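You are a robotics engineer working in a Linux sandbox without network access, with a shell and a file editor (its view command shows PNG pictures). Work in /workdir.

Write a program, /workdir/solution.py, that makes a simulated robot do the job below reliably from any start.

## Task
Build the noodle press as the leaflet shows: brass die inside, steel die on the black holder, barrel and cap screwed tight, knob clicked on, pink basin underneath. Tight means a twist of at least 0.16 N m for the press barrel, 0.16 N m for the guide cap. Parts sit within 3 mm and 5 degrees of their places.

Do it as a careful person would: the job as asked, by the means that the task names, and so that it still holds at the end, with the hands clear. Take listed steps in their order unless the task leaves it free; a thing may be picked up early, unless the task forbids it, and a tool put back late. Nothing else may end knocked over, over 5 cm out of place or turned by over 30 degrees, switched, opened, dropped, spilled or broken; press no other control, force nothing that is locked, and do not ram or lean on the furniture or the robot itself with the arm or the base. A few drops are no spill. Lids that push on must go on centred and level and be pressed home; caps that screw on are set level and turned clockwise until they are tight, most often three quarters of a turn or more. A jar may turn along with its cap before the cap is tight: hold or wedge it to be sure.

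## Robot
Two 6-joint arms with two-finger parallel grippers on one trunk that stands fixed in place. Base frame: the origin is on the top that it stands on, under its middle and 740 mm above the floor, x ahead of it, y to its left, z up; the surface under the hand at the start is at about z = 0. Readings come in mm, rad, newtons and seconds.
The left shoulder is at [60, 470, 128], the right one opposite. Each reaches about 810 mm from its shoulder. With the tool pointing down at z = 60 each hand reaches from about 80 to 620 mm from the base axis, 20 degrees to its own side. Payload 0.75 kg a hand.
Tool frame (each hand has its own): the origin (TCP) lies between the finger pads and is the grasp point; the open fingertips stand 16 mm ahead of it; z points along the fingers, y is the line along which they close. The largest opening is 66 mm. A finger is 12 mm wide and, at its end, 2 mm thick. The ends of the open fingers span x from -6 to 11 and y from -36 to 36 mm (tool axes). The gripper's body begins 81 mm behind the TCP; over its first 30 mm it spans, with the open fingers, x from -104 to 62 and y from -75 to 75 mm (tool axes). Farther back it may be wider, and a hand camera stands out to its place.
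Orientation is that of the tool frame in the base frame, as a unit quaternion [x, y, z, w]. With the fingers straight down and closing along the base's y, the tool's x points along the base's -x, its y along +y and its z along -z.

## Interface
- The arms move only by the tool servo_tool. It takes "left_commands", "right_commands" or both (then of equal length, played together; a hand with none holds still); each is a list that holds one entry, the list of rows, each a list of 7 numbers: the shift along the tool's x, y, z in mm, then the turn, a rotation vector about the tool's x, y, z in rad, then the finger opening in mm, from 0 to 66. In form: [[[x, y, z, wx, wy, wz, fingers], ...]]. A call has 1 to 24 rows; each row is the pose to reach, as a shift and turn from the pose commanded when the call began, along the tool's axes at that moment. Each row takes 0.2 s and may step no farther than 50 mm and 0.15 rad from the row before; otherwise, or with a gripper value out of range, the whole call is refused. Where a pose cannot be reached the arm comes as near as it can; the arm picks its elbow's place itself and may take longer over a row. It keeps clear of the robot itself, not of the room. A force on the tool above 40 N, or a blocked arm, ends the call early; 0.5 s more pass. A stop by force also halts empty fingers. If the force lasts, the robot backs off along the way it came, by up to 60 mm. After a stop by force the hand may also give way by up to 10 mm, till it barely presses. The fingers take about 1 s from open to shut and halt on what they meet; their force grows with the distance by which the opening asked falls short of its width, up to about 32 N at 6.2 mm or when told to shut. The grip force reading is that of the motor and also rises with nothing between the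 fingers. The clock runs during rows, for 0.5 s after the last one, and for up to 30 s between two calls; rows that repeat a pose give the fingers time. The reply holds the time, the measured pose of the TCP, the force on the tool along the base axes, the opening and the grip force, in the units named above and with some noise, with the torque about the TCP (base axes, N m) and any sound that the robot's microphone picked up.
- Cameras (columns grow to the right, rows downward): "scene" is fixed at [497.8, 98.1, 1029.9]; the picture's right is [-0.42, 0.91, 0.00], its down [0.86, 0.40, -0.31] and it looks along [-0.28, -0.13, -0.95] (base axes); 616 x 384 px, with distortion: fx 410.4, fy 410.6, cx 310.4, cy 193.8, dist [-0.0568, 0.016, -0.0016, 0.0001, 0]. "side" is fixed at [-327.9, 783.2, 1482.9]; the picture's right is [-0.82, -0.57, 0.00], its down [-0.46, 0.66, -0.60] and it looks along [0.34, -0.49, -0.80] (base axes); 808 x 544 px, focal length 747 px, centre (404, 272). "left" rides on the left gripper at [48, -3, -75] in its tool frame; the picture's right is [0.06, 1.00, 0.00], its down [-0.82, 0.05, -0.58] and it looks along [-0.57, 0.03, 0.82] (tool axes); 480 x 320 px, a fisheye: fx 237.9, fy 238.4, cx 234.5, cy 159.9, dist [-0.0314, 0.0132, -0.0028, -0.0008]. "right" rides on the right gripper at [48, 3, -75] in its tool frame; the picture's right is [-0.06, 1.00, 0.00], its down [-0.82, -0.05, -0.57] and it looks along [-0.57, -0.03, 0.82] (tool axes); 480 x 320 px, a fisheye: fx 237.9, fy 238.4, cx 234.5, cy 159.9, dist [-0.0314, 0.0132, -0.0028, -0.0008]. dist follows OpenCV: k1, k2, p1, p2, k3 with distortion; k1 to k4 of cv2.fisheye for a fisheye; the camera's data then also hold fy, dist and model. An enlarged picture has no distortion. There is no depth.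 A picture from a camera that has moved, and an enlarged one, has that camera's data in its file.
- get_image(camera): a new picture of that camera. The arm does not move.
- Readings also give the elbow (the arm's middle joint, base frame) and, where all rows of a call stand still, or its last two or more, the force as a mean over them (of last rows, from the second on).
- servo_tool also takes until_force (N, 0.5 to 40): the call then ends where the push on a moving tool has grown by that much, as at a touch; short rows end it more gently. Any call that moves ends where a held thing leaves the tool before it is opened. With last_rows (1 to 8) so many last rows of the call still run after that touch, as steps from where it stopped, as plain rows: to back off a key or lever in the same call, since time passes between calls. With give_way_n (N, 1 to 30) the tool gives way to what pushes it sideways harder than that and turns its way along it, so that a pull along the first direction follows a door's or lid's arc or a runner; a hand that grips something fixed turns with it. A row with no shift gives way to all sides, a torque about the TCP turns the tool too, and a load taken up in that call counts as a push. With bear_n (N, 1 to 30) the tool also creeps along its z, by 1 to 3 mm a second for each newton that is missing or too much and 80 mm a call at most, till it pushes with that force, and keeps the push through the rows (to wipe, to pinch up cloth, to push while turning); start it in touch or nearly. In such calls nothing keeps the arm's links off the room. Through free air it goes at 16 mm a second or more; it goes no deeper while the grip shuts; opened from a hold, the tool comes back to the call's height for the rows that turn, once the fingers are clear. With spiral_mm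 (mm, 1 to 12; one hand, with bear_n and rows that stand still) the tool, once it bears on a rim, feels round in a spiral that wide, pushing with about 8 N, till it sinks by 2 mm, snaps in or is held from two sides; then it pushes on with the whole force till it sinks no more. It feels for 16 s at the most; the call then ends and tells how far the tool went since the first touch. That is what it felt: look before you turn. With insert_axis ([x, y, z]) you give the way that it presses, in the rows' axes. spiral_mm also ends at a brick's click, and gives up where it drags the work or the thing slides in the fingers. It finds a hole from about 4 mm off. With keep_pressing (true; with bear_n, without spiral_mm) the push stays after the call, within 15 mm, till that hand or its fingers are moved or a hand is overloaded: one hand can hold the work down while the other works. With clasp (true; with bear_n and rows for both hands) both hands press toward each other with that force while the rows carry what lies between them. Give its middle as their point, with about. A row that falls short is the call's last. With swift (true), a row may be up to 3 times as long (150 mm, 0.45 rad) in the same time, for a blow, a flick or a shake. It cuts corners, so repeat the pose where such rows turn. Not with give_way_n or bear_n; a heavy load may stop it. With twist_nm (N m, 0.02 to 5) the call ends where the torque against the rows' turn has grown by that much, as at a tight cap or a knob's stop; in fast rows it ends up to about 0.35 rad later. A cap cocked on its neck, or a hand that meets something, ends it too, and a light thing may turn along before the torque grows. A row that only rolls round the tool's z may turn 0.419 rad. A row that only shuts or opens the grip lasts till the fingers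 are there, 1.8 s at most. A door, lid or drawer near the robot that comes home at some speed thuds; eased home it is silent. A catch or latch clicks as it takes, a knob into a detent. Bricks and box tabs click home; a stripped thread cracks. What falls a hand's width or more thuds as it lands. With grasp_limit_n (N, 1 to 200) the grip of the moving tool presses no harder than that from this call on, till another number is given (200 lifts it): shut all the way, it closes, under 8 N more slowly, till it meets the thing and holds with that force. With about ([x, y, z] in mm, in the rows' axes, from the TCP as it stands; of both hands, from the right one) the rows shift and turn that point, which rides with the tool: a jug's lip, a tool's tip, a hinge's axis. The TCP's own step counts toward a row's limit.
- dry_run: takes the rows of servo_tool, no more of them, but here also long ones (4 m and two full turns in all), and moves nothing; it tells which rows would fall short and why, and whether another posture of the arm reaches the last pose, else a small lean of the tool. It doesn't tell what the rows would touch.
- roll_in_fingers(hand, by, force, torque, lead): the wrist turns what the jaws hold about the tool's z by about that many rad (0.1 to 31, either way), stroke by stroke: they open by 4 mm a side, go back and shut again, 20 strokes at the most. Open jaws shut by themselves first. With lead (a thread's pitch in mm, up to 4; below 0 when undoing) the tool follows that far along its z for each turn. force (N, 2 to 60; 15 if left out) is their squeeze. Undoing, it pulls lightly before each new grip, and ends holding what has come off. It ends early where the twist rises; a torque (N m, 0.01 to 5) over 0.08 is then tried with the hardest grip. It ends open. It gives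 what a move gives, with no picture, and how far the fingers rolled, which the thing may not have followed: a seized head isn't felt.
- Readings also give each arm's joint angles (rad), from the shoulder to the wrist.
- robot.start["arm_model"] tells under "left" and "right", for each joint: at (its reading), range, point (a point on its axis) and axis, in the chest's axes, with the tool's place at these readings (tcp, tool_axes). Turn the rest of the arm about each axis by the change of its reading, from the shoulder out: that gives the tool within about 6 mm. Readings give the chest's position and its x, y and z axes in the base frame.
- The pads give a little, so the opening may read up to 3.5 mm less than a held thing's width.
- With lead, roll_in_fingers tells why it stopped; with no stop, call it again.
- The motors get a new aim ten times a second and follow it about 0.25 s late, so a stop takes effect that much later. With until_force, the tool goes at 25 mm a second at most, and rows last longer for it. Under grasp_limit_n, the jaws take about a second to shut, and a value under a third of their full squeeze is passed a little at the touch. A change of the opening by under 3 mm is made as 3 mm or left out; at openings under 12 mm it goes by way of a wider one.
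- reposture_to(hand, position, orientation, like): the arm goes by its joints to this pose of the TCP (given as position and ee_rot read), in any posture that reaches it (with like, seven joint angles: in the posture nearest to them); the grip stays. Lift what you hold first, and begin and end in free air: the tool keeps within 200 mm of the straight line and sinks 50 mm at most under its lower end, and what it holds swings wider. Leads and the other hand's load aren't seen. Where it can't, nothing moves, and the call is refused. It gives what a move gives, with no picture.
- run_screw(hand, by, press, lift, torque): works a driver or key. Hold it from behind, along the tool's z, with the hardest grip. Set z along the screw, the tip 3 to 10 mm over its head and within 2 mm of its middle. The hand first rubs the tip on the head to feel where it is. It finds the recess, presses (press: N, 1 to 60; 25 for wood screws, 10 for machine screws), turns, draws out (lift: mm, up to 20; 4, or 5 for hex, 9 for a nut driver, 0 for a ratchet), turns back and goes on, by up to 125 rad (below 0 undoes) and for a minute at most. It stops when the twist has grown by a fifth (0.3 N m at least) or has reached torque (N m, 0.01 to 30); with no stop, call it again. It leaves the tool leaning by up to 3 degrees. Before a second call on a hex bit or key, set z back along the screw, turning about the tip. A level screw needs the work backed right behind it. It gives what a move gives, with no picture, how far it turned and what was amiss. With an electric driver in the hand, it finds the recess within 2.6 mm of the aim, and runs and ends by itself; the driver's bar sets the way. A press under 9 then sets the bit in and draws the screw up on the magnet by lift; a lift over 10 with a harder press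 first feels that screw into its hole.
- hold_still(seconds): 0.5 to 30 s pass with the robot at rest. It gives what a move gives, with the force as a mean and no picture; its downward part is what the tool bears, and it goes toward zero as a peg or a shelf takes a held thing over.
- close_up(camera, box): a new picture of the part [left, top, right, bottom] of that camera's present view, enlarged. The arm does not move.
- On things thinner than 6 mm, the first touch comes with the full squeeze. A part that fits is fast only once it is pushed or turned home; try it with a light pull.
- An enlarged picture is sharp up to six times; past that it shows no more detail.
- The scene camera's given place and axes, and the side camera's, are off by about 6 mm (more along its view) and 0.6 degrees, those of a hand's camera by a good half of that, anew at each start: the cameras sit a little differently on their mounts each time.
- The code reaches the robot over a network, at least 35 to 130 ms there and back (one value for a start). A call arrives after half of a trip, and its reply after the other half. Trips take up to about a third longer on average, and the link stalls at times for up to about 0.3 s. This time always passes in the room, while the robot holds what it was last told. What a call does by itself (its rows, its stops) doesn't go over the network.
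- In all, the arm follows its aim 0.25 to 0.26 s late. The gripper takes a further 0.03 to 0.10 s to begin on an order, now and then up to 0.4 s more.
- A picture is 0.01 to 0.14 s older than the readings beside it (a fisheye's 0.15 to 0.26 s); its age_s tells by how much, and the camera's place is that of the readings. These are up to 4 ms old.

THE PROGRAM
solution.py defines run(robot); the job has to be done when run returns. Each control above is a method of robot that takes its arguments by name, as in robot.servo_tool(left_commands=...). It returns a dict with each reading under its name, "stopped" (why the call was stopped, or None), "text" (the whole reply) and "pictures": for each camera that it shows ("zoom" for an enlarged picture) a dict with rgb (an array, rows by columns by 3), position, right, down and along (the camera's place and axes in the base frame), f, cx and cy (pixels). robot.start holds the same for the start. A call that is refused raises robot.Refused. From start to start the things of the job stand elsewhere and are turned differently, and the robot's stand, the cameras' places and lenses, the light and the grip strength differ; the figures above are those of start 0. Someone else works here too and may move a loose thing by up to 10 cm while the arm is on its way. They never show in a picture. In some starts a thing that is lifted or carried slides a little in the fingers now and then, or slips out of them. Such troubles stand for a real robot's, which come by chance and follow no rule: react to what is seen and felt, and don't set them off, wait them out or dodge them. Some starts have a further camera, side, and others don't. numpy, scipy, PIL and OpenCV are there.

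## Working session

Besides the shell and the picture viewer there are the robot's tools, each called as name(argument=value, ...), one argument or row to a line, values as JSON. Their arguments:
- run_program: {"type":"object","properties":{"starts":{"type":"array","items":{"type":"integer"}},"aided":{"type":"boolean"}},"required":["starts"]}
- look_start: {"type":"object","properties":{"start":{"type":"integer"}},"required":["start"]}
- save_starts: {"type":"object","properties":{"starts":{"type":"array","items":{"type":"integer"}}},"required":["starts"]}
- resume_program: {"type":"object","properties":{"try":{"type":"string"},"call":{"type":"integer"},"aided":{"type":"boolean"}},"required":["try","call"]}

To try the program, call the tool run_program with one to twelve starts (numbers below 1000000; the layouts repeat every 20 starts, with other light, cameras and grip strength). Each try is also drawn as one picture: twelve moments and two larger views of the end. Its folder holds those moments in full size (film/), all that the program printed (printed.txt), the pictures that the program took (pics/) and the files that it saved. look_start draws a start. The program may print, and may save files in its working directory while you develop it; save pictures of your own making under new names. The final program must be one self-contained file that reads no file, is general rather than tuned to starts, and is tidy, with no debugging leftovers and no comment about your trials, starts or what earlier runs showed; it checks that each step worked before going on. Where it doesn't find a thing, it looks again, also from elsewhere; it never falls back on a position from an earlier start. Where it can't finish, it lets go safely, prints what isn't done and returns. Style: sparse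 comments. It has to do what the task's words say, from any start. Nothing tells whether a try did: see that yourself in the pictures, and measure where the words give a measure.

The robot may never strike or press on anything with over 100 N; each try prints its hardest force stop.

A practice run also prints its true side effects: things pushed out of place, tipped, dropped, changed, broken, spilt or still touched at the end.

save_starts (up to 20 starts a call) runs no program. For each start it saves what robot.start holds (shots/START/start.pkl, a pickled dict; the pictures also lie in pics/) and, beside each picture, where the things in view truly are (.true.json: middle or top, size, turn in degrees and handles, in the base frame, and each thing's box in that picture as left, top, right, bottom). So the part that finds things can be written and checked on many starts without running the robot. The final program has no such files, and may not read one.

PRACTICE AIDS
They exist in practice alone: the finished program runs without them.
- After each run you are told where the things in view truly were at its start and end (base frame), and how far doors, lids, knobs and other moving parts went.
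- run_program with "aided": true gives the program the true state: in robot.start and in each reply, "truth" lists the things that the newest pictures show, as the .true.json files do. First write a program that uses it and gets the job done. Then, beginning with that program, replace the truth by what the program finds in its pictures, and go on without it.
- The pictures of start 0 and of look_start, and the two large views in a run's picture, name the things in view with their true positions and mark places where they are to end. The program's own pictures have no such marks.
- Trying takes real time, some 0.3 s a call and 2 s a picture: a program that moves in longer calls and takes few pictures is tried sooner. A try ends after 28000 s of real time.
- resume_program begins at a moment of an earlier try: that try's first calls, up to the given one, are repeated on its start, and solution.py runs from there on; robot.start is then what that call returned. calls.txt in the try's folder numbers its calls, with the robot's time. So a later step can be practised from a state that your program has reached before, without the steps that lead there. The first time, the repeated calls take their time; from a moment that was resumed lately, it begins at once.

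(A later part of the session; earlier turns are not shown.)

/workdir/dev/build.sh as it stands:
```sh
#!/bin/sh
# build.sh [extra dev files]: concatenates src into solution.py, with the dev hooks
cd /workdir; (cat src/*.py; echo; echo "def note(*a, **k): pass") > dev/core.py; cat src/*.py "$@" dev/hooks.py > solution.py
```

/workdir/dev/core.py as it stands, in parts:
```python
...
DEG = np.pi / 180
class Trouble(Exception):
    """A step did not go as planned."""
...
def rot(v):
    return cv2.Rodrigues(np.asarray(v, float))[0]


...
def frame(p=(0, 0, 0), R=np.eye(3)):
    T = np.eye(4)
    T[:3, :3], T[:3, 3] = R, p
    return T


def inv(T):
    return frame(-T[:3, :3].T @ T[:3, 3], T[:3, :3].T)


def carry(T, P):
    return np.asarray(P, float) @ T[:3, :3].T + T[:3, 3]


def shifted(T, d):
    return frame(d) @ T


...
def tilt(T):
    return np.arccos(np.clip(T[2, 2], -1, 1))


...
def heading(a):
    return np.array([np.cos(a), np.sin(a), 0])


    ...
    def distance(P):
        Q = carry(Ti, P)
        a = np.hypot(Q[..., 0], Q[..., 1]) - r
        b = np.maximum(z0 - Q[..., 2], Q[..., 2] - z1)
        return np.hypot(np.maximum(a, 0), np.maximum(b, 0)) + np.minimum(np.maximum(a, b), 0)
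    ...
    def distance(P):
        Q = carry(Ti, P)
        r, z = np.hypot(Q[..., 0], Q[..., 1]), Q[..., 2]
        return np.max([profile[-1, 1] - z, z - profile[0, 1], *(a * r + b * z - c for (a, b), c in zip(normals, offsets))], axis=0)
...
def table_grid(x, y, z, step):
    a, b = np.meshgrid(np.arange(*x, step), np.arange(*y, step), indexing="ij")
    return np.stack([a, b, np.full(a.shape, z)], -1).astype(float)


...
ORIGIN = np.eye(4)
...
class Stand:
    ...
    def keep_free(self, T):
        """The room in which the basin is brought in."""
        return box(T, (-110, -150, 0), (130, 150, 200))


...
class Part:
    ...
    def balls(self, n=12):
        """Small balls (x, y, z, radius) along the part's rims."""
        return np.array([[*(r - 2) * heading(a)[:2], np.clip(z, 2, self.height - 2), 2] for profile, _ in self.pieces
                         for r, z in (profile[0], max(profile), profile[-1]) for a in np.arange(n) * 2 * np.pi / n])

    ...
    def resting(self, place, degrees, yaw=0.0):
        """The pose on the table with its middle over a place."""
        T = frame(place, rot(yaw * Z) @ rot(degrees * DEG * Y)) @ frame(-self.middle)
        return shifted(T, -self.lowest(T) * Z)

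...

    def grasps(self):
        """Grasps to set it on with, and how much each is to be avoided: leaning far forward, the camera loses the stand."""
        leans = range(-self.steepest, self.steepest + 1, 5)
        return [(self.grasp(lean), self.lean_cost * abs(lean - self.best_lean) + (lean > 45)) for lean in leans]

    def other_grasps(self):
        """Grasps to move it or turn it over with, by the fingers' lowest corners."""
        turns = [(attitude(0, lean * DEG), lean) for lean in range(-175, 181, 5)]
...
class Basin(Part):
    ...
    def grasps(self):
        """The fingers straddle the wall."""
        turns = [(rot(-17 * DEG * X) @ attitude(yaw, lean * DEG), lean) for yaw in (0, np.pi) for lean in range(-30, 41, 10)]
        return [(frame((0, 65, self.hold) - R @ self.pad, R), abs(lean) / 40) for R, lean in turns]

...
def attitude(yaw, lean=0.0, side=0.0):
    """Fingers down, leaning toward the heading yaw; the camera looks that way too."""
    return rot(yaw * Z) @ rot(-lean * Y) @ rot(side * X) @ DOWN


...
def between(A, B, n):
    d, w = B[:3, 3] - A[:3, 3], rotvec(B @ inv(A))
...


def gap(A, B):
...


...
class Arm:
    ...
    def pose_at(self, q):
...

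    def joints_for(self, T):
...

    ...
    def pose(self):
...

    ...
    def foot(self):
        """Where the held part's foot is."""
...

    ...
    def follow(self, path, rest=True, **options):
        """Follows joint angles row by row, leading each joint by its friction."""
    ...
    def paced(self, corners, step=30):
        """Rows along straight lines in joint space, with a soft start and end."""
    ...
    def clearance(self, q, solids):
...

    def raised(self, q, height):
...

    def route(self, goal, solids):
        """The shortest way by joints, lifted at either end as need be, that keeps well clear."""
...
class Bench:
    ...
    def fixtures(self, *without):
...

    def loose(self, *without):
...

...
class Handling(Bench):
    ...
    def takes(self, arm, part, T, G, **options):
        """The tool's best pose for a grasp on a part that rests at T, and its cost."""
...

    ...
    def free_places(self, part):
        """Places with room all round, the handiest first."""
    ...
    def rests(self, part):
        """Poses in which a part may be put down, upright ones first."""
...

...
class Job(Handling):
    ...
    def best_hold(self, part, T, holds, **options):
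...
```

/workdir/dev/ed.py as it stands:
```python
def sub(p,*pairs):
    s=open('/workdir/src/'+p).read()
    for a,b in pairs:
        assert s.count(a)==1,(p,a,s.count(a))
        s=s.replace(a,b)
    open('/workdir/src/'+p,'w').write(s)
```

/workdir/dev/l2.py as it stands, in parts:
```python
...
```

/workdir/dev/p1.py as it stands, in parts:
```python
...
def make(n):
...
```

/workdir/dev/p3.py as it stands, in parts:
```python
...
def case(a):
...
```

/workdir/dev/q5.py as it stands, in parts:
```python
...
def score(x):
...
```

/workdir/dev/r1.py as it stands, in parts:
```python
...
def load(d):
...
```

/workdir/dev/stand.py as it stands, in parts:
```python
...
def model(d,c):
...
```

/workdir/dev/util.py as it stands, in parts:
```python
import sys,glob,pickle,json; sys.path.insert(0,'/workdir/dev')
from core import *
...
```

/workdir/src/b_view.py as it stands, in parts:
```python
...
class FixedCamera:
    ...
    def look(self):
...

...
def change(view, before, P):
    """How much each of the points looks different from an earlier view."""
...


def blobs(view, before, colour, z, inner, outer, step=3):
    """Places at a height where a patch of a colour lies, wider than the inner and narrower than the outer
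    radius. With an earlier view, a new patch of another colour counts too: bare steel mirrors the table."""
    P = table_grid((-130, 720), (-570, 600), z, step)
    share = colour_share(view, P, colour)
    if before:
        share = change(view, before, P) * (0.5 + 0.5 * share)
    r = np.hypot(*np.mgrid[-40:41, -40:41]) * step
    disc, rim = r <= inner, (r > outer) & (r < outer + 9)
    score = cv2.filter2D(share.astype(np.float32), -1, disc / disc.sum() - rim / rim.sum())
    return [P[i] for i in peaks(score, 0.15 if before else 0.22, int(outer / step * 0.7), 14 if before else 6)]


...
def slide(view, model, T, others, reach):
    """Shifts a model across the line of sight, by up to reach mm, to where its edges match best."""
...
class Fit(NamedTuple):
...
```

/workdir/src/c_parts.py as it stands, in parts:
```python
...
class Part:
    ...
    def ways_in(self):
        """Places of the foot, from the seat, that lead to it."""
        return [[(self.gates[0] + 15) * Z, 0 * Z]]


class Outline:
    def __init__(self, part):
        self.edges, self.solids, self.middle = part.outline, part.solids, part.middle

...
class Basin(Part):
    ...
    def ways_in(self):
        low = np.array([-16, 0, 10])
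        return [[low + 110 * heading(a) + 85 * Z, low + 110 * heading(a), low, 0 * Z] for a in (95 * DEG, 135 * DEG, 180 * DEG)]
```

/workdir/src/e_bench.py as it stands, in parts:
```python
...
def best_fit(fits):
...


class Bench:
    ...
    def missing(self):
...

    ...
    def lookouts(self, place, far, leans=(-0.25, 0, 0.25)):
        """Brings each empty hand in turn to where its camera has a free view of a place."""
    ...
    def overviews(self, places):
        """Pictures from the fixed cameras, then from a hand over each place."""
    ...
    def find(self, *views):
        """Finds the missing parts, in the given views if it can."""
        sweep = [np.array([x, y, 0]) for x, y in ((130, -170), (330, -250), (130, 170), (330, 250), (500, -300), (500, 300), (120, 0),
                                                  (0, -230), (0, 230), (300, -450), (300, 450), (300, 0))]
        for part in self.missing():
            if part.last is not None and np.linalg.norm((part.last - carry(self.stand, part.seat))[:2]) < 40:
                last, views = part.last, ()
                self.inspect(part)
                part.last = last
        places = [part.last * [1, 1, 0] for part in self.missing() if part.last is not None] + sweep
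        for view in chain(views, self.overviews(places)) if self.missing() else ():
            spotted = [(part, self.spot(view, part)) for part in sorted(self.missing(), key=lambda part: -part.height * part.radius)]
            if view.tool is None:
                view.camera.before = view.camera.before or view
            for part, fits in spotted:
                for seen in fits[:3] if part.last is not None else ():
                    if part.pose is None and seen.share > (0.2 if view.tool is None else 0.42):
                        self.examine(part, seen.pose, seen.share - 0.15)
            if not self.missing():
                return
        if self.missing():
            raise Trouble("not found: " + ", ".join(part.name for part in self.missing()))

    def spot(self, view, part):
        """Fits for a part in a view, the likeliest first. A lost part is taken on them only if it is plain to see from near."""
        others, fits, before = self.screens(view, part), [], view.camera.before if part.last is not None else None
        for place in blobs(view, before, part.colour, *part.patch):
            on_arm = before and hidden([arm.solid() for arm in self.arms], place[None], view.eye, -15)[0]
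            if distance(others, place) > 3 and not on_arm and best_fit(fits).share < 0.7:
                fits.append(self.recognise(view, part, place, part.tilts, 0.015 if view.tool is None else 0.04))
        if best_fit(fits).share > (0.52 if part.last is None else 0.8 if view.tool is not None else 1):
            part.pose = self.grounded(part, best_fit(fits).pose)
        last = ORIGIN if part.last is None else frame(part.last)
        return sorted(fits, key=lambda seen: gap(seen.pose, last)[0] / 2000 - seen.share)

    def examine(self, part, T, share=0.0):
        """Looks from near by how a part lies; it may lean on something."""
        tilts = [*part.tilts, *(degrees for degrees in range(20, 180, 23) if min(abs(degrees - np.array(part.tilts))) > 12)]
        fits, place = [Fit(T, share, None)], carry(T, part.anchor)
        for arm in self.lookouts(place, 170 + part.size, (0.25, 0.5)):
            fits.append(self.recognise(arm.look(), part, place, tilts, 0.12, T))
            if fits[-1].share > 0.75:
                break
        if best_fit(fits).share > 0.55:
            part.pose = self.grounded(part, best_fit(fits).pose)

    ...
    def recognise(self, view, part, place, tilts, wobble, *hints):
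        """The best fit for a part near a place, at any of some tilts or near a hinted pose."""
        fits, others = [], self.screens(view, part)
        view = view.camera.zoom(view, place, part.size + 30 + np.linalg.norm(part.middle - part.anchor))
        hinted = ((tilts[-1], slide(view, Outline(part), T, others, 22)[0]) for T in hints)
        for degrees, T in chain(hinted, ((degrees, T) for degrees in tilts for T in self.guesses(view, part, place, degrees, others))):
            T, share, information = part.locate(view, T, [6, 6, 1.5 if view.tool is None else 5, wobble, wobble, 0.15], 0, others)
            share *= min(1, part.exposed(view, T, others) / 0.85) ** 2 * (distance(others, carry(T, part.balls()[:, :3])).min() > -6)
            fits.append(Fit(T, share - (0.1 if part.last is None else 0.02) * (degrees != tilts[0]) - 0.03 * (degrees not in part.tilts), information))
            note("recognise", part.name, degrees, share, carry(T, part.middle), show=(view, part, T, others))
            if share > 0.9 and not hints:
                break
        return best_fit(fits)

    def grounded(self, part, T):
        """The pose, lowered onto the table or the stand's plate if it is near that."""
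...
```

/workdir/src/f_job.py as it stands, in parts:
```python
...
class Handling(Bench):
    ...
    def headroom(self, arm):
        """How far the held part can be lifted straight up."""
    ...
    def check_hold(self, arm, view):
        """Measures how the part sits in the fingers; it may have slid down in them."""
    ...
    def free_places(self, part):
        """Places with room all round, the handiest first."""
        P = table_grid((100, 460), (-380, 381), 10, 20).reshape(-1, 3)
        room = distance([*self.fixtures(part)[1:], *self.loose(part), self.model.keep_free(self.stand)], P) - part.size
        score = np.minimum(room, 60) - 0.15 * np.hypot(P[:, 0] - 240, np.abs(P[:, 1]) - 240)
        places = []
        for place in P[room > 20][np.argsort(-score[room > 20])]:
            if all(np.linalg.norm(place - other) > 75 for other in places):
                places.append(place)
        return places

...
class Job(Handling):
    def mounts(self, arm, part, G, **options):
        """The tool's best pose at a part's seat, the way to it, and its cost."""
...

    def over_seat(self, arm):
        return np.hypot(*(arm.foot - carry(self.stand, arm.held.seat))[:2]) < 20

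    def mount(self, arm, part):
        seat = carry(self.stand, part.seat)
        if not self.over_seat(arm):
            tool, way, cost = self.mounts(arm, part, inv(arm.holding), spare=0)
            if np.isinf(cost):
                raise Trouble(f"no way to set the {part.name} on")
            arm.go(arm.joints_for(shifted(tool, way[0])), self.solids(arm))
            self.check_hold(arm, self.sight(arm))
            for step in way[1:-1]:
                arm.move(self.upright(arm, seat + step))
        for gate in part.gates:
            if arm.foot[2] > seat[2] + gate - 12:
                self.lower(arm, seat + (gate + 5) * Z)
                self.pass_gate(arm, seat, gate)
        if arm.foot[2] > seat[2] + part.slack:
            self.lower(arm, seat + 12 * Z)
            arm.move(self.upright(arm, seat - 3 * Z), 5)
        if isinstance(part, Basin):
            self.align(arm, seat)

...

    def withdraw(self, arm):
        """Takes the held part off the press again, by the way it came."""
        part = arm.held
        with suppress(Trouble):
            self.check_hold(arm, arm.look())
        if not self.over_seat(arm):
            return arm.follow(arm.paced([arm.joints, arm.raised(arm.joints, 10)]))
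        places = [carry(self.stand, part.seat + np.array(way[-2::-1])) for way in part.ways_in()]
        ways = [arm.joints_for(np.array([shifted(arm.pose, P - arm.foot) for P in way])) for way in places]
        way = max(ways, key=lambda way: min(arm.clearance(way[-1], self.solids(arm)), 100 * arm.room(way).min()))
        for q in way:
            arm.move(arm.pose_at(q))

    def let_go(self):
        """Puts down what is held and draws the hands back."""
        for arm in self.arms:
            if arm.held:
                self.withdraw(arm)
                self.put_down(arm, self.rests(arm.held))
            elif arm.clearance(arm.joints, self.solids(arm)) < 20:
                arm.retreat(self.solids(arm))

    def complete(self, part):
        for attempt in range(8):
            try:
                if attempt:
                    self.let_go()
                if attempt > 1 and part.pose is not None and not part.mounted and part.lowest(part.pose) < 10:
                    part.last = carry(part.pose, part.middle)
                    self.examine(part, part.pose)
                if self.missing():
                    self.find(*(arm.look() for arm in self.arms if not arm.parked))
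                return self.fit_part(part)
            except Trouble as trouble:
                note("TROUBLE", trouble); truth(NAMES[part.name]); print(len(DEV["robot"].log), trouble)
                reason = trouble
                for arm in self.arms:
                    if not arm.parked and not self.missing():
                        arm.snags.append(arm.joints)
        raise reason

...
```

View /workdir/v/a.png

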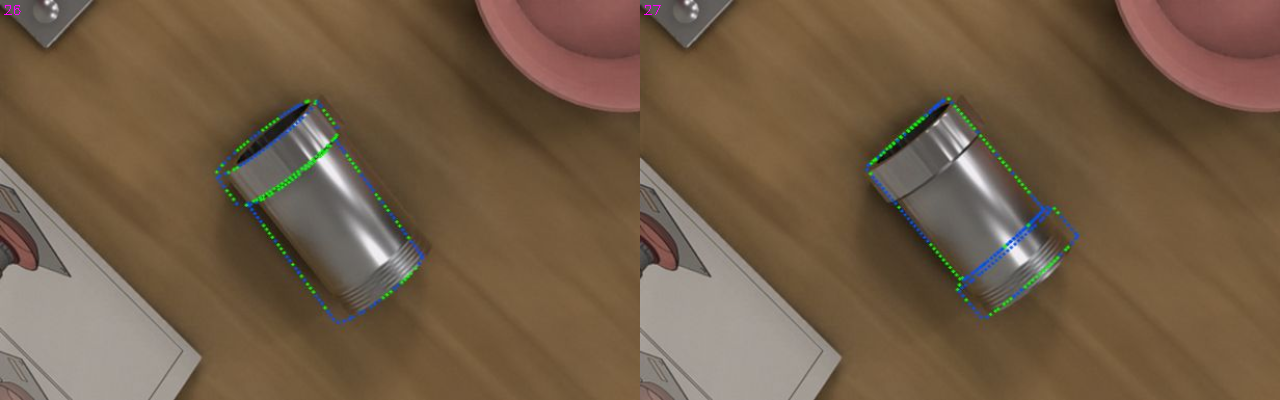

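```bash
cd /workdir && cat dev/p1.py dev/p3.py
```

```text
# offline planner check on all layouts
from util import *
from l2 import NK
import time
from multiprocessing import Pool
from r1 import NAMES
NK.update({0:(322,62),1:(171,60),2:(267,10),3:(369,11),4:(318,9),5:(220,10),6:(370,10),7:(220,12),8:(369,9),9:(319,-40),10:(217,60),19:(317,10)})
L=pickle.load(open('dev/layouts.pkl','rb'))
def make(n):
    class R: start=pickle.load(open(f'shots/{n}/start.pkl','rb'))
    j=Job(R); j.stand=frame((*NK[n],0)); T=L[n]
    j.backdrop=Leaflet().solids(frame(np.array(T['leaflet']['centre'])*[1,1,0],rot((T['leaflet']['yaw']+90)*DEG*Z)),220)
    for p in j.parts:
        t=T[NAMES[p.name]]; p.pose=p.resting(t['centre'],t['tilt'],t['yaw']*DEG)
    for a in j.arms: a.motor=a.park.copy()
    return j
def one(n):
    j=make(n); row=[]; t=time.time()
    for p in j.parts:
        holds=j.holds(p); h=j.best_hold(p,p.pose,holds)
        if h:
            c=[x[0] for x in holds if x[1] is h[0] and x[2] is h[1]][0]
            row.append(f"{h[0].side[0]}{180-tilt(h[1])/DEG:3.0f} {j.takes(h[0],p,p.pose,h[1])[1]:.1f}+{c:.1f}")
        else: row.append(f"NONE {len(holds):3d}   ")
        p.pose=j.stand@frame(p.seat); p.mounted=True
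        if p.tight:
            try: a,G,f,l,_=j.plan_strokes(p); row.append(f"[{a.side[0]}{180-tilt(G)/DEG:2.0f} {(f-l)/DEG:3.0f}]")
            except Trouble: row.append("[NONE]")
            p.pose=j.stand@frame(p.tight*Z); j.model.fixed.append(p)
    return f"{n:2d} "+" | ".join(row)+f" {time.time()-t:.0f}s"
if __name__=='__main__':
    with Pool(2) as P: print("\n".join(P.map(one,[int(a) for a in sys.argv[1:]] or range(20),1)))
# offline: can a part be fetched from random fallen poses?  p3.py part n [seed]
from p1 import *
def stub(j):
    steps=[]
    def pick(arm,part,G):
        tool=j.takes(arm,part,part.pose,G)[0]
        steps.append(f"{part.name[:5]}:{arm.side[0]}{np.sign(-G[2,0])*(180-tilt(G)/DEG):.0f}(w{np.sign(-tool[2,0])*(180-tilt(tool)/DEG):.0f})"); arm.held,arm.holding,part.pose=part,inv(G),None
    def put(arm,rests):
        T=rests[0]; arm.held.pose=T; arm.held=None; steps.append(f"->{T[0,3]:.0f},{T[1,3]:.0f},t{tilt(T)/DEG:.0f}")
    j.pick,j.put_down=pick,put; return steps
def case(a):
    n,k,place,deg,yaw=a; j=make(n); t=time.time()
    for arm in j.arms: arm.errors[0]=np.sign(arm.shoulder[1])*1.5*DEG
    for p in j.parts[:k]:
        p.pose=j.stand@frame(p.seat); p.mounted=True
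        if p.tight: p.pose=j.stand@frame(p.tight*Z); j.model.fixed.append(p)
    p=j.parts[k]
    if place is not None: p.pose=j.grounded(p,p.resting(place,deg,yaw))
    if distance([*j.fixtures(p)[1:],*j.loose(p)],carry(p.pose,p.balls(24)[:,:3])).min()<1: return None
    steps=stub(j); c=carry(p.pose,p.middle)
    try: j.fetch(p); ok='ok  '
    except Trouble: ok='FAIL'
    return f"{ok} L{n} {p.name} rel({c[0]-NK[n][0]:.0f},{c[1]-NK[n][1]:.0f}) abs({c[0]:.0f},{c[1]:.0f}) t{deg} y{yaw/DEG:.0f} {' '.join(steps)} {time.time()-t:.0f}s"
if __name__=='__main__':
    k,N=int(sys.argv[1]),int(sys.argv[2]); r=np.random.default_rng(int(sys.argv[3]) if len(sys.argv)>3 else 0); A=[]
    if N==0: A=[(7,k,None,0,0)]
    for i in range(N):
        n=int(r.integers(20)); p=make(n).parts[k]; s=1 if k in (0,3) else -1
        A.append((n,k,np.array([NK[n][0]+r.uniform(-170,150),NK[n][1]+s*r.uniform(-60,300),0]),p.tilts[r.integers(len(p.tilts))],r.uniform(0,6.28)))
    with Pool(2) as P:
        for x in P.imap(case,A):
            if x: print(x,flush=True)
```

```bash
cd /workdir && cat > dev/moves.py <<'E'
import pickle,glob,sys,numpy as np
for f in sorted(sum((glob.glob(f'/workdir/runs/{a}_start*/calls.pkl') for a in sys.argv[1:]),[])):
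    L=pickle.load(open(f,'rb')); last={}; ev={}
    for i,(n,kw,r) in enumerate(L):
        if not isinstance(r,dict): continue
        if 'left_position' in r: H=[np.array(r[s+'_position']) for s in ('left','right')]; W=[r[s+'_gripper_width'] for s in ('left','right')]; F=[r[s+'_finger_force'] for s in ('left','right')]
        for t in r.get('truth',[]):
            c=np.array(t['centre']); p=last.get(t['name']); last[t['name']]=c
            if p is not None and np.linalg.norm(c-p)>4 and abs(c[2]-p[2])<2 and c[2]<70 and max(F)<5 and min(np.linalg.norm(h-c) for h in H)>45:
                e=ev.setdefault(t['name'],[i,p,c,min(np.linalg.norm(h-p) for h in H)])
                if i-e[0]<9: e[2]=c
    for k,(i,p,c,d) in ev.items():
        if np.linalg.norm(c-p)>12: print(f[14:-10],i,k.split()[-1][:5],p[:2].astype(int),(c-p)[:2].astype(int),f'hand {d:.0f}')
E
python dev/moves.py 035 036 037 038 043 044
```

```text
035_start47 154 die [ 281 -207] [ 52 -27] hand 68
035_start54 65 barre [350 347] [ 77 -21] hand 143
036_start55 509 knob [ 186 -275] [-15  96] hand 77
037_start47 113 die [ 281 -207] [ 56 -52] hand 67
037_start52 65 basin [153 157] [72 34] hand 114
038_start101 333 cap [ 349 -258] [-82 -25] hand 72
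038_start102 149 die [ 237 -256] [46 43] hand 33
038_start103 195 barre [532 310] [34 50] hand 112
038_start106 173 die [ 570 -356] [-45  42] hand 69
043_start201 65 basin [ 68 272] [63 -5] hand 113
043_start203 128 die [ 202 -220] [-19 -69] hand 72
043_start206 64 basin [226 213] [-25  77] hand 116
043_start208 59 basin [174  69] [-18  77] hand 117
043_start211 361 cap [ 492 -213] [-76  64] hand 39
044_start214 152 die [ 169 -135] [-6 68] hand 72
044_start215 64 basin [239 304] [-74 -51] hand 118
044_start217 156 basin [316  60] [-18 -21] hand 129
044_start218 148 die [ 114 -103] [ 63 -53] hand 75
044_start225 68 basin [  1 266] [-88  33] hand 121
044_start227 70 basin [124 254] [-68  -2] hand 125
```

```bash
cd /workdir && cat > dev/p4.py <<'E'
# offline: parts moved by 95 mm in 8 directions.  p4.py part [layouts]
from p3 import *
def moved(a):
    n,k=a; out=[]; j=make(n); p=j.parts[k]; T0=p.pose; c=carry(T0,p.middle); deg=round(tilt(T0)/DEG); yaw=np.arctan2(T0[1,2],T0[0,2]) if deg else 0
    for q in j.parts[:k]:
        q.pose=j.stand@frame(q.seat); q.mounted=True
        if q.tight: q.pose=j.stand@frame(q.tight*Z); j.model.fixed.append(q)
    for arm in j.arms: arm.errors[0]=np.sign(arm.shoulder[1])*1.5*DEG
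    holds=j.holds(p); N=0
    for ang in np.arange(0,360,45)+n*13:
        place=c*[1,1,0]+95*heading(ang*DEG); p.pose=p.resting(place,deg,yaw)
        if distance([*j.fixtures(p)[1:],*j.loose(p)],carry(p.pose,p.balls(24)[:,:3])).min()<8 or place[0]<-125: continue
        N+=1
        if not j.best_hold(p,p.pose,holds): out.append(case((n,k,place,deg,yaw)))
    return N,[o for o in out if o]
if __name__=='__main__':
    with Pool(2) as P:
        for k in map(int,sys.argv[1]):
            R=P.map(moved,[(n,k) for n in (list(map(int,sys.argv[2:])) or range(20))],1); O=sum((r[1] for r in R),[])
            print('part',k,'cases',sum(r[0] for r in R),'shifted',sum(o.startswith('ok') for o in O),'fail:',' '.join(o.split()[1]+o[o.index('abs')+3:].split()[0] for o in O if o.startswith('FAIL')),flush=True)
E
cd dev && cd .. && time python dev/p4.py 0123456
```

```text
part 0 cases 105 shifted 0 fail: L5(-85,306) L5(-88,234) L5(-39,180) L18(-33,319) L18(-50,248)
part 1 cases 98 shifted 1 fail: L1(-64,-41) L1(-76,-112) L18(-50,-66) L18(-67,-137)
part 2 cases 103 shifted 1 fail: 
part 3 cases 103 shifted 2 fail: L12(467,238)
part 4 cases 128 shifted 0 fail: L1(-81,-139) L1(-93,-210)
part 5 cases 119 shifted 0 fail: L7(-29,-97) L7(-95,-126) L7(-122,-194) L7(-93,-260)
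part 6 cases 140 shifted 0 fail: L9(-76,-197) L9(-71,-269) L18(-6,-329)
real	1m35.467s
user	2m55.324s
sys	0m1.854s
```

```bash
cd /workdir && cat > /tmp/e.py <<'E'
import sys; sys.path.insert(0,'/workdir/dev')
from ed import sub
sub('c_parts.py',('''    def grasps(self):
        """The fingers straddle the wall."""
        turns = [(rot(-17 * DEG * X) @ attitude(yaw, lean * DEG), lean) for yaw in (0, np.pi) for lean in range(-30, 41, 10)]
        return [(frame((0, 65, self.hold) - R @ self.pad, R), abs(lean) / 40) for R, lean in turns]

    other_grasps = grasps
''','''    def grasps(self, leans=range(-30, 41, 10), slants=(17,)):
        """The fingers straddle the wall."""
        turns = [(rot(-slant * DEG * X) @ attitude(yaw, lean * DEG), abs(lean) / 40 + (slant - 17) / 8)
                 for yaw in (0, np.pi) for lean in leans for slant in slants]
        return [(frame((0, 65, self.hold) - R @ self.pad, R), dislike) for R, dislike in turns]

    def other_grasps(self):
        return self.grasps(range(-65, 66, 5), SL)
'''))
E
python /tmp/e.py; sh dev/build.sh; for s in "(17,)" "(17,24)" "(17,24,31)"; do echo "SL=$s" >> dev/core.py; python dev/p4.py 0 5 18 1; done; python - <<'E'
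import sys; sys.path.insert(0,'/workdir/dev')
from p3 import *
for pl in ((-87,299),(-60,290),(-60,240),(-30,330)): print(case((5,0,np.array([*pl,0.]),0,0)))
E
```

```text
part 0 cases 12 shifted 2 fail: L5(-88,234) L18(-33,319) L18(-50,248)
part 0 cases 12 shifted 3 fail: L18(-33,319) L18(-50,248)
part 0 cases 12 shifted 3 fail: L18(-33,319) L18(-50,248)
ok   L5 basin rel(-307,289) abs(-87,299) t0 y0 basin:l61(w61) ->160,280,t0 basin:l-20(w-20) 2s
ok   L5 basin rel(-280,280) abs(-60,290) t0 y0 basin:l52(w52) ->160,280,t0 basin:l-20(w-20) 2s
ok   L5 basin rel(-280,230) abs(-60,240) t0 y0 basin:l52(w52) ->160,280,t0 basin:l-20(w-20) 2s
None
```

```bash
cd /workdir && sed -i 's/range(-65, 66, 5), SL)/range(-65, 66, 5), (17, 23))/' src/c_parts.py && sh dev/build.sh && python - <<'E'
import sys; sys.path.insert(0,'/workdir/dev')
from p3 import *
j=make(18); p=j.parts[0]
for pl in ((-50,248),(-33,319)):
    p.pose=p.resting(np.array([*pl,0.]),0)
    rated=[(d+j.takes(a,p,p.pose,G)[1],a.side,round(180-tilt(G)/DEG)) for G,d in p.other_grasps() for a in j.arms]
    print([r for r in rated if np.isfinite(r[0])][:6]); print(np.array(j.free_places(p))[:,:2].tolist())
    holds=j.holds(p); good=[h for h in holds if h[0]<holds[0][0]+1.3]; print(len(holds),len(good),[bool(j.best_hold(p,T,good)) for T in j.rests(p)])
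E
```

```text
[(np.float64(3.775280075372397), 'left', 52), (np.float64(4.4841590873450095), 'left', 54), (np.float64(2.5823273265852182), 'left', 47), (np.float64(3.3206903071171254), 'left', 49), (np.float64(2.2187512026099245), 'left', 43), (np.float64(2.851317699744804), 'left', 45)]
[[380.0, -300.0], [400.0, -380.0], [400.0, -220.0]]
12 12 [False, False, False]
[(np.float64(3.922501166375425), 'left', 52), (np.float64(4.611628714498161), 'left', 54), (np.float64(3.552614018471631), 'left', 49), (np.float64(3.508921072331211), 'left', 45), (np.float64(4.143361768135798), 'left', 41), (np.float64(3.98942131900573), 'left', 33)]
[[380.0, -300.0], [400.0, -380.0], [400.0, -220.0]]
12 12 [False, False, False]
```

```bash
cd /workdir && cat > /tmp/e.py <<'E'
import sys; sys.path.insert(0,'/workdir/dev')
from ed import sub
sub('f_job.py',('''        P = table_grid((100, 460), (-380, 381), 10, 20).reshape(-1, 3)
        room = distance([*self.fixtures(part)[1:], *self.loose(part), self.model.keep_free(self.stand)], P) - part.size
''','''        P = table_grid((40, 500), (-400, 401), 10, 20).reshape(-1, 3)
        reserved = [] if isinstance(part, Basin) else [self.model.keep_free(self.stand)]
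        room = distance([*self.fixtures(part)[1:], *self.loose(part), *reserved], P) - part.size
'''),('''        for place in P[room > 20][np.argsort(-score[room > 20])]:
            if all(np.linalg.norm(place - other) > 75 for other in places):''','''        for place in P[room > 10][np.argsort(-score[room > 10])]:
            if all(np.linalg.norm(place - other) > 60 for other in places):'''))
E
python /tmp/e.py; sh dev/build.sh; python dev/p4.py 0 5 18 1;  python dev/p4.py 3 12; python - <<'E'
import sys; sys.path.insert(0,'/workdir/dev')
from p3 import *
j=make(12); p=j.parts[3]; T0=p.pose; yaw=np.arctan2(T0[1,2],T0[0,2]); print(yaw/DEG, [(q.name,carry(q.pose,q.middle)[:2]) for q in j.parts])
p.pose=p.resting(np.array([467,238,0.]),93,yaw); print(distance(j.backdrop,carry(p.pose,p.balls()[:,:3])).min())
E
```

```text
part 0 cases 12 shifted 5 fail: 
part 3 cases 5 shifted 0 fail: L12(467,238)
43.0 [('basin', array([153., 157.])), ('steel die', array([ 229., -345.])), ('brass die', array([ 236., -210.])), ('barrel', array([378., 204.])), ('plunger', array([ 383., -193.])), ('cap', array([ 402., -370.])), ('knob', array([ 166., -208.]))]
12.70896387536277
```

```bash
cd /workdir && cat > /tmp/e.py <<'E'
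import sys; sys.path.insert(0,'/workdir/dev')
from ed import sub
sub('c_parts.py',('''        return [[(self.gates[0] + 15) * Z, 0 * Z]]
''','''        return [[(self.gates[0] + 15) * Z, 0 * Z]]

    def ways_out(self, foot):
        """Places that lead clear of the press from a place of the foot; none if it is clear."""
        return [self.ways_in()[0][:1]] if np.hypot(*foot[:2]) < 20 else []
'''),('''for a in (95 * DEG, 135 * DEG, 180 * DEG)]
''','''for a in (95 * DEG, 135 * DEG, 180 * DEG)]

    def ways_out(self, foot):
        low = np.array([min(foot[0], -16) if abs(foot[1]) < 20 else foot[0], foot[1], 10])
        outside = [120 * heading(a) + 10 * Z for a in np.arange(100, 251, 15) * DEG]
        return [[low, P, P + 70 * Z] for P in outside] if np.hypot(*foot[:2]) < 115 and foot[2] < 35 else []
'''))
sub('f_job.py',('''        if not self.over_seat(arm):
            tool, way, cost = self.mounts(arm, part, inv(arm.holding), spare=0)
            if np.isinf(cost):
                raise Trouble(f"no way to set the {part.name} on")
''','''        if np.hypot(*(arm.foot - seat)[:2]) > 20:
            self.withdraw(arm)
            tool, way, cost = self.mounts(arm, part, inv(arm.holding), spare=0)
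            if np.isinf(cost):
                raise Trouble(f"no way to set the {part.name} on")
'''),('''    def over_seat(self, arm):
        return np.hypot(*(arm.foot - carry(self.stand, arm.held.seat))[:2]) < 20

''','''    def withdraw(self, arm):
        """Takes the held part off the press, or out from under it, by the clearest way."""
        seat, solids = carry(self.stand, arm.held.seat), self.solids(arm)

        def merit(way):
            places = np.vstack([np.linspace(a, b, 8) for a, b in zip([arm.foot - seat, *way], way)])[4:]
            q = arm.joints_for(np.array([shifted(arm.pose, seat + P - arm.foot) for P in places]))
            room = np.minimum(arm.clearance(q, solids), 100 * arm.room(q) + 5)
            return room.min() + 0.1 * np.minimum(room, 30).mean()

        for P in max(arm.held.ways_out(arm.foot - seat), key=merit, default=()):
            arm.move(shifted(arm.pose, seat + P - arm.foot))

'''),('''    def withdraw(self, arm):
        """Takes the held part off the press again, by the way it came."""
        part = arm.held
        with suppress(Trouble):
            self.check_hold(arm, arm.look())
        if not self.over_seat(arm):
            return arm.follow(arm.paced([arm.joints, arm.raised(arm.joints, 10)]))
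        places = [carry(self.stand, part.seat + np.array(way[-2::-1])) for way in part.ways_in()]
        ways = [arm.joints_for(np.array([shifted(arm.pose, P - arm.foot) for P in way])) for way in places]
        way = max(ways, key=lambda way: min(arm.clearance(way[-1], self.solids(arm)), 100 * arm.room(way).min()))
        for q in way:
            arm.move(arm.pose_at(q))

''',''),('''            if arm.held:
                self.withdraw(arm)
''','''            if arm.held:
                with suppress(Trouble):
                    self.check_hold(arm, arm.look())
                self.withdraw(arm)
                if arm.clearance(arm.joints, self.solids(arm)) < 10:
                    arm.follow(arm.paced([arm.joints, arm.raised(arm.joints, 10)]))
'''))
sub('b_view.py',('''        share = change(view, before, P) * (0.5 + 0.5 * share)''','''        share = np.maximum(change(view, before, P) * (0.5 + 0.5 * share), 0.35 * share)'''))
sub('e_bench.py',('''        for view in chain(views, self.overviews(places)) if self.missing() else ():
            spotted = [(part, self.spot(view, part)) for part in sorted(self.missing(), key=lambda part: -part.height * part.radius)]
            if view.tool is None:
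                view.camera.before = view.camera.before or view
            for part, fits in spotted:
                for seen in fits[:3] if part.last is not None else ():
                    if part.pose is None and seen.share > (0.2 if view.tool is None else 0.42):
                        self.examine(part, seen.pose, seen.share - 0.15)
            if not self.missing():
                return
''','''        leads = {part: [] for part in sorted(self.missing(), key=lambda part: -part.height * part.radius)}
        for view in chain(views, self.overviews(places)) if leads else ():
            for part in leads:
                leads[part] += self.spot(view, part) if part.pose is None else []
            if view.tool is None:
                view.camera.before = view.camera.before or view
            if view.camera not in self.cameras[:-1]:
                for part in leads:
                    self.follow_up(part, leads[part])
                    leads[part] = []
            if not self.missing():
                return
'''),
('''        """Fits for a part in a view, the likeliest first. A lost part is taken on them only if it is plain to see from near."""''',
'''        """Likely fits for a part in a view. It is taken on one that is plain to see; from near, if it was lost."""'''),
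('''        if best_fit(fits).share > (0.52 if part.last is None else 0.8 if view.tool is not None else 1):
            part.pose = self.grounded(part, best_fit(fits).pose)
        last = ORIGIN if part.last is None else frame(part.last)
        return sorted(fits, key=lambda seen: gap(seen.pose, last)[0] / 2000 - seen.share)
''','''        if best_fit(fits).share > (0.7 if part.last is None else 0.8 if view.tool is not None else 1):
            part.pose = self.grounded(part, best_fit(fits).pose)
        return [seen for seen in fits if seen.share > (0.2 if before else 0.33 if view.tool is None else 0.42)]

    def follow_up(self, part, leads):
        """Examines the three likeliest places till the part is found."""
        def doubt(seen):
            return (0 if part.last is None else np.linalg.norm(seen.pose[:3, 3] - part.last) / 2000) - seen.share

        tried = []
        for seen in sorted(leads, key=doubt):
            place = carry(seen.pose, part.anchor)
            taken = distance(self.loose(part), place) < 0 or any(np.linalg.norm(place - other) < 25 for other in tried)
            if part.pose is None and len(tried) < 3 and not taken:
                self.examine(part, seen)
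                tried.append(place)
'''),
('''    def examine(self, part, T, share=0.0):
        """Looks from near by how a part lies; it may lean on something."""
        tilts = [*part.tilts, *(degrees for degrees in range(20, 180, 23) if min(abs(degrees - np.array(part.tilts))) > 12)]
        fits, place = [Fit(T, share, None)], carry(T, part.anchor)
        for arm in self.lookouts(place, 170 + part.size, (0.25, 0.5)):
            fits.append(self.recognise(arm.look(), part, place, tilts, 0.12, T))
''','''    def examine(self, part, lead):
        """Looks from near by how a part lies; one that was lost may lean on something."""
        odd = [degrees for degrees in range(20, 180, 23) if min(abs(degrees - np.array(part.tilts))) > 12]
        tilts, wobble = (part.tilts, 0.04) if part.last is None else ((*part.tilts, *odd), 0.12)
        fits, place = [lead._replace(share=lead.share - 0.12)], carry(lead.pose, part.anchor)
        for arm in self.lookouts(place, 170 + part.size, (0.25, 0.5)):
            fits.append(self.recognise(arm.look(), part, place, tilts, wobble, lead.pose))
'''),
('''        hinted = ((tilts[-1], slide(view, Outline(part), T, others, 22)[0]) for T in hints)''',
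'''        hinted = ((min(tilts, key=lambda degrees: abs(degrees * DEG - tilt(T))), slide(view, Outline(part), T, others, 22)[0]) for T in hints)'''))
sub('f_job.py',('''                    part.last = carry(part.pose, part.middle)
                    self.examine(part, part.pose)
''','''                    part.last, part.pose = carry(part.pose, part.middle), None
'''))
E
python /tmp/e.py; sh dev/build.sh; cat > dev/p5.py <<'E'
# offline: basin displaced under the finished press
from p3 import *
def one(n):
    row=[]
    for d in ((0,3),(-18,-21),(-60,0),(-30,50),(-75,-55),(10,90)):
        j=make(n); p=j.parts[0]
        for q in j.parts[1:]:
            q.pose=j.stand@frame(q.seat); q.mounted=True
            if q.tight: q.pose=j.stand@frame(q.tight*Z); j.model.fixed.append(q)
        p.pose=j.stand@frame((*d,4))
        if distance(j.fixtures(p)[1:],carry(p.pose,p.balls(24)[:,:3])+3*Z).min()<0: row.append('-'); continue
        h=j.best_hold(p,p.pose,j.holds(p))
        if not h: row.append('NONE'); continue
        arm,G=h; tool=j.takes(arm,p,p.pose,G)[0]; arm.held,arm.holding,p.pose=p,inv(G),None; arm.opening=arm.width=3
        arm.motor=arm.joints_for(tool); worst=[]
        def move(T,step=12):
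            q=arm.joints_for(between(arm.pose,T,8)); worst.append((arm.clearance(q,j.solids(arm))[3:].min(),arm.room(q).min())); arm.motor=q[-1]
        arm.move=move; move(shifted(arm.pose,j.headroom(arm)*Z)); worst.clear()
        if np.hypot(*d)>20:
            j.withdraw(arm)
            t,way,c=j.mounts(arm,p,G,spare=0)
            try: arm.route(arm.joints_for(shifted(t,way[0])),j.solids(arm)); ok=''
            except Trouble: ok='NOROUTE'
        else: ok=''
        w=np.min(worst,0) if worst else (9,9)
        row.append(f"{arm.side[0]}{w[0]:.0f}/{w[1]:.2f}{ok}")
    return f"{n} "+' '.join(row)
with Pool(2) as P: print("\n".join(P.map(one,range(20),1)))
E
python dev/p5.py
```

```text
0 l9/9.00 r10/0.39 l10/0.38 l10/0.26 r10/0.29 l7/0.32
1 l9/9.00 NONE l10/0.06 l10/0.27 - l1/0.13
2 l9/9.00 r10/0.32 l10/0.28 l10/0.21 r10/0.32 l3/0.33
3 l9/9.00 r10/0.29 l10/0.37 l10/0.22 r10/0.38 l3/0.33
4 l9/9.00 r10/0.39 l10/0.37 l10/0.26 r10/0.28 l3/0.33
5 l9/9.00 r10/0.32 l10/0.16 l10/0.30 r10/0.30 l3/0.34
6 l9/9.00 r10/0.29 l10/0.37 l10/0.35 r10/0.29 l3/0.33
7 l9/9.00 r10/0.32 l10/0.16 l10/0.30 r10/0.31 l3/0.33
8 l9/9.00 r10/0.29 l10/0.38 l10/0.23 r10/0.37 l3/0.33
9 l9/9.00 r10/0.19 l10/0.33 l10/0.25 r10/0.30 l7/0.31
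10 l9/9.00 NONE l10/0.22 l10/0.34 NONE l7/0.32
11 l9/9.00 r10/0.39 l10/0.36 l10/0.27 r10/0.29 l7/0.32
12 l9/9.00 r10/0.40 l10/0.43 l10/0.19 r10/0.28 l3/0.31
13 l9/9.00 r10/0.33 l10/0.24 l10/0.36 r10/0.32 l7/0.30
14 l9/9.00 r10/0.35 l10/0.37 l10/0.35 r10/0.29 l7/0.32
15 l9/9.00 r10/0.37 l10/0.46 l10/0.24 r10/0.36 l3/0.35
16 l9/9.00 r10/0.34 l10/0.29 l10/0.28 r10/0.34 l3/0.34
17 l9/9.00 r10/0.40 l10/0.25 l10/0.34 r10/0.31 l7/0.31
18 l9/9.00 NONE l10/0.06 l10/0.25 - l1/0.26
19 l9/9.00 r10/0.29 l10/0.27 l10/0.26 r10/0.37 l3/0.33
```

```bash
cd /workdir && wc -l src/*.py solution.py
```

```text
   135 src/a_geom.py
   308 src/b_view.py
    85 src/c_models.py
   226 src/c_parts.py
   389 src/d_arm.py
   288 src/e_bench.py
   498 src/f_job.py
  1977 solution.py
  3906 total
```

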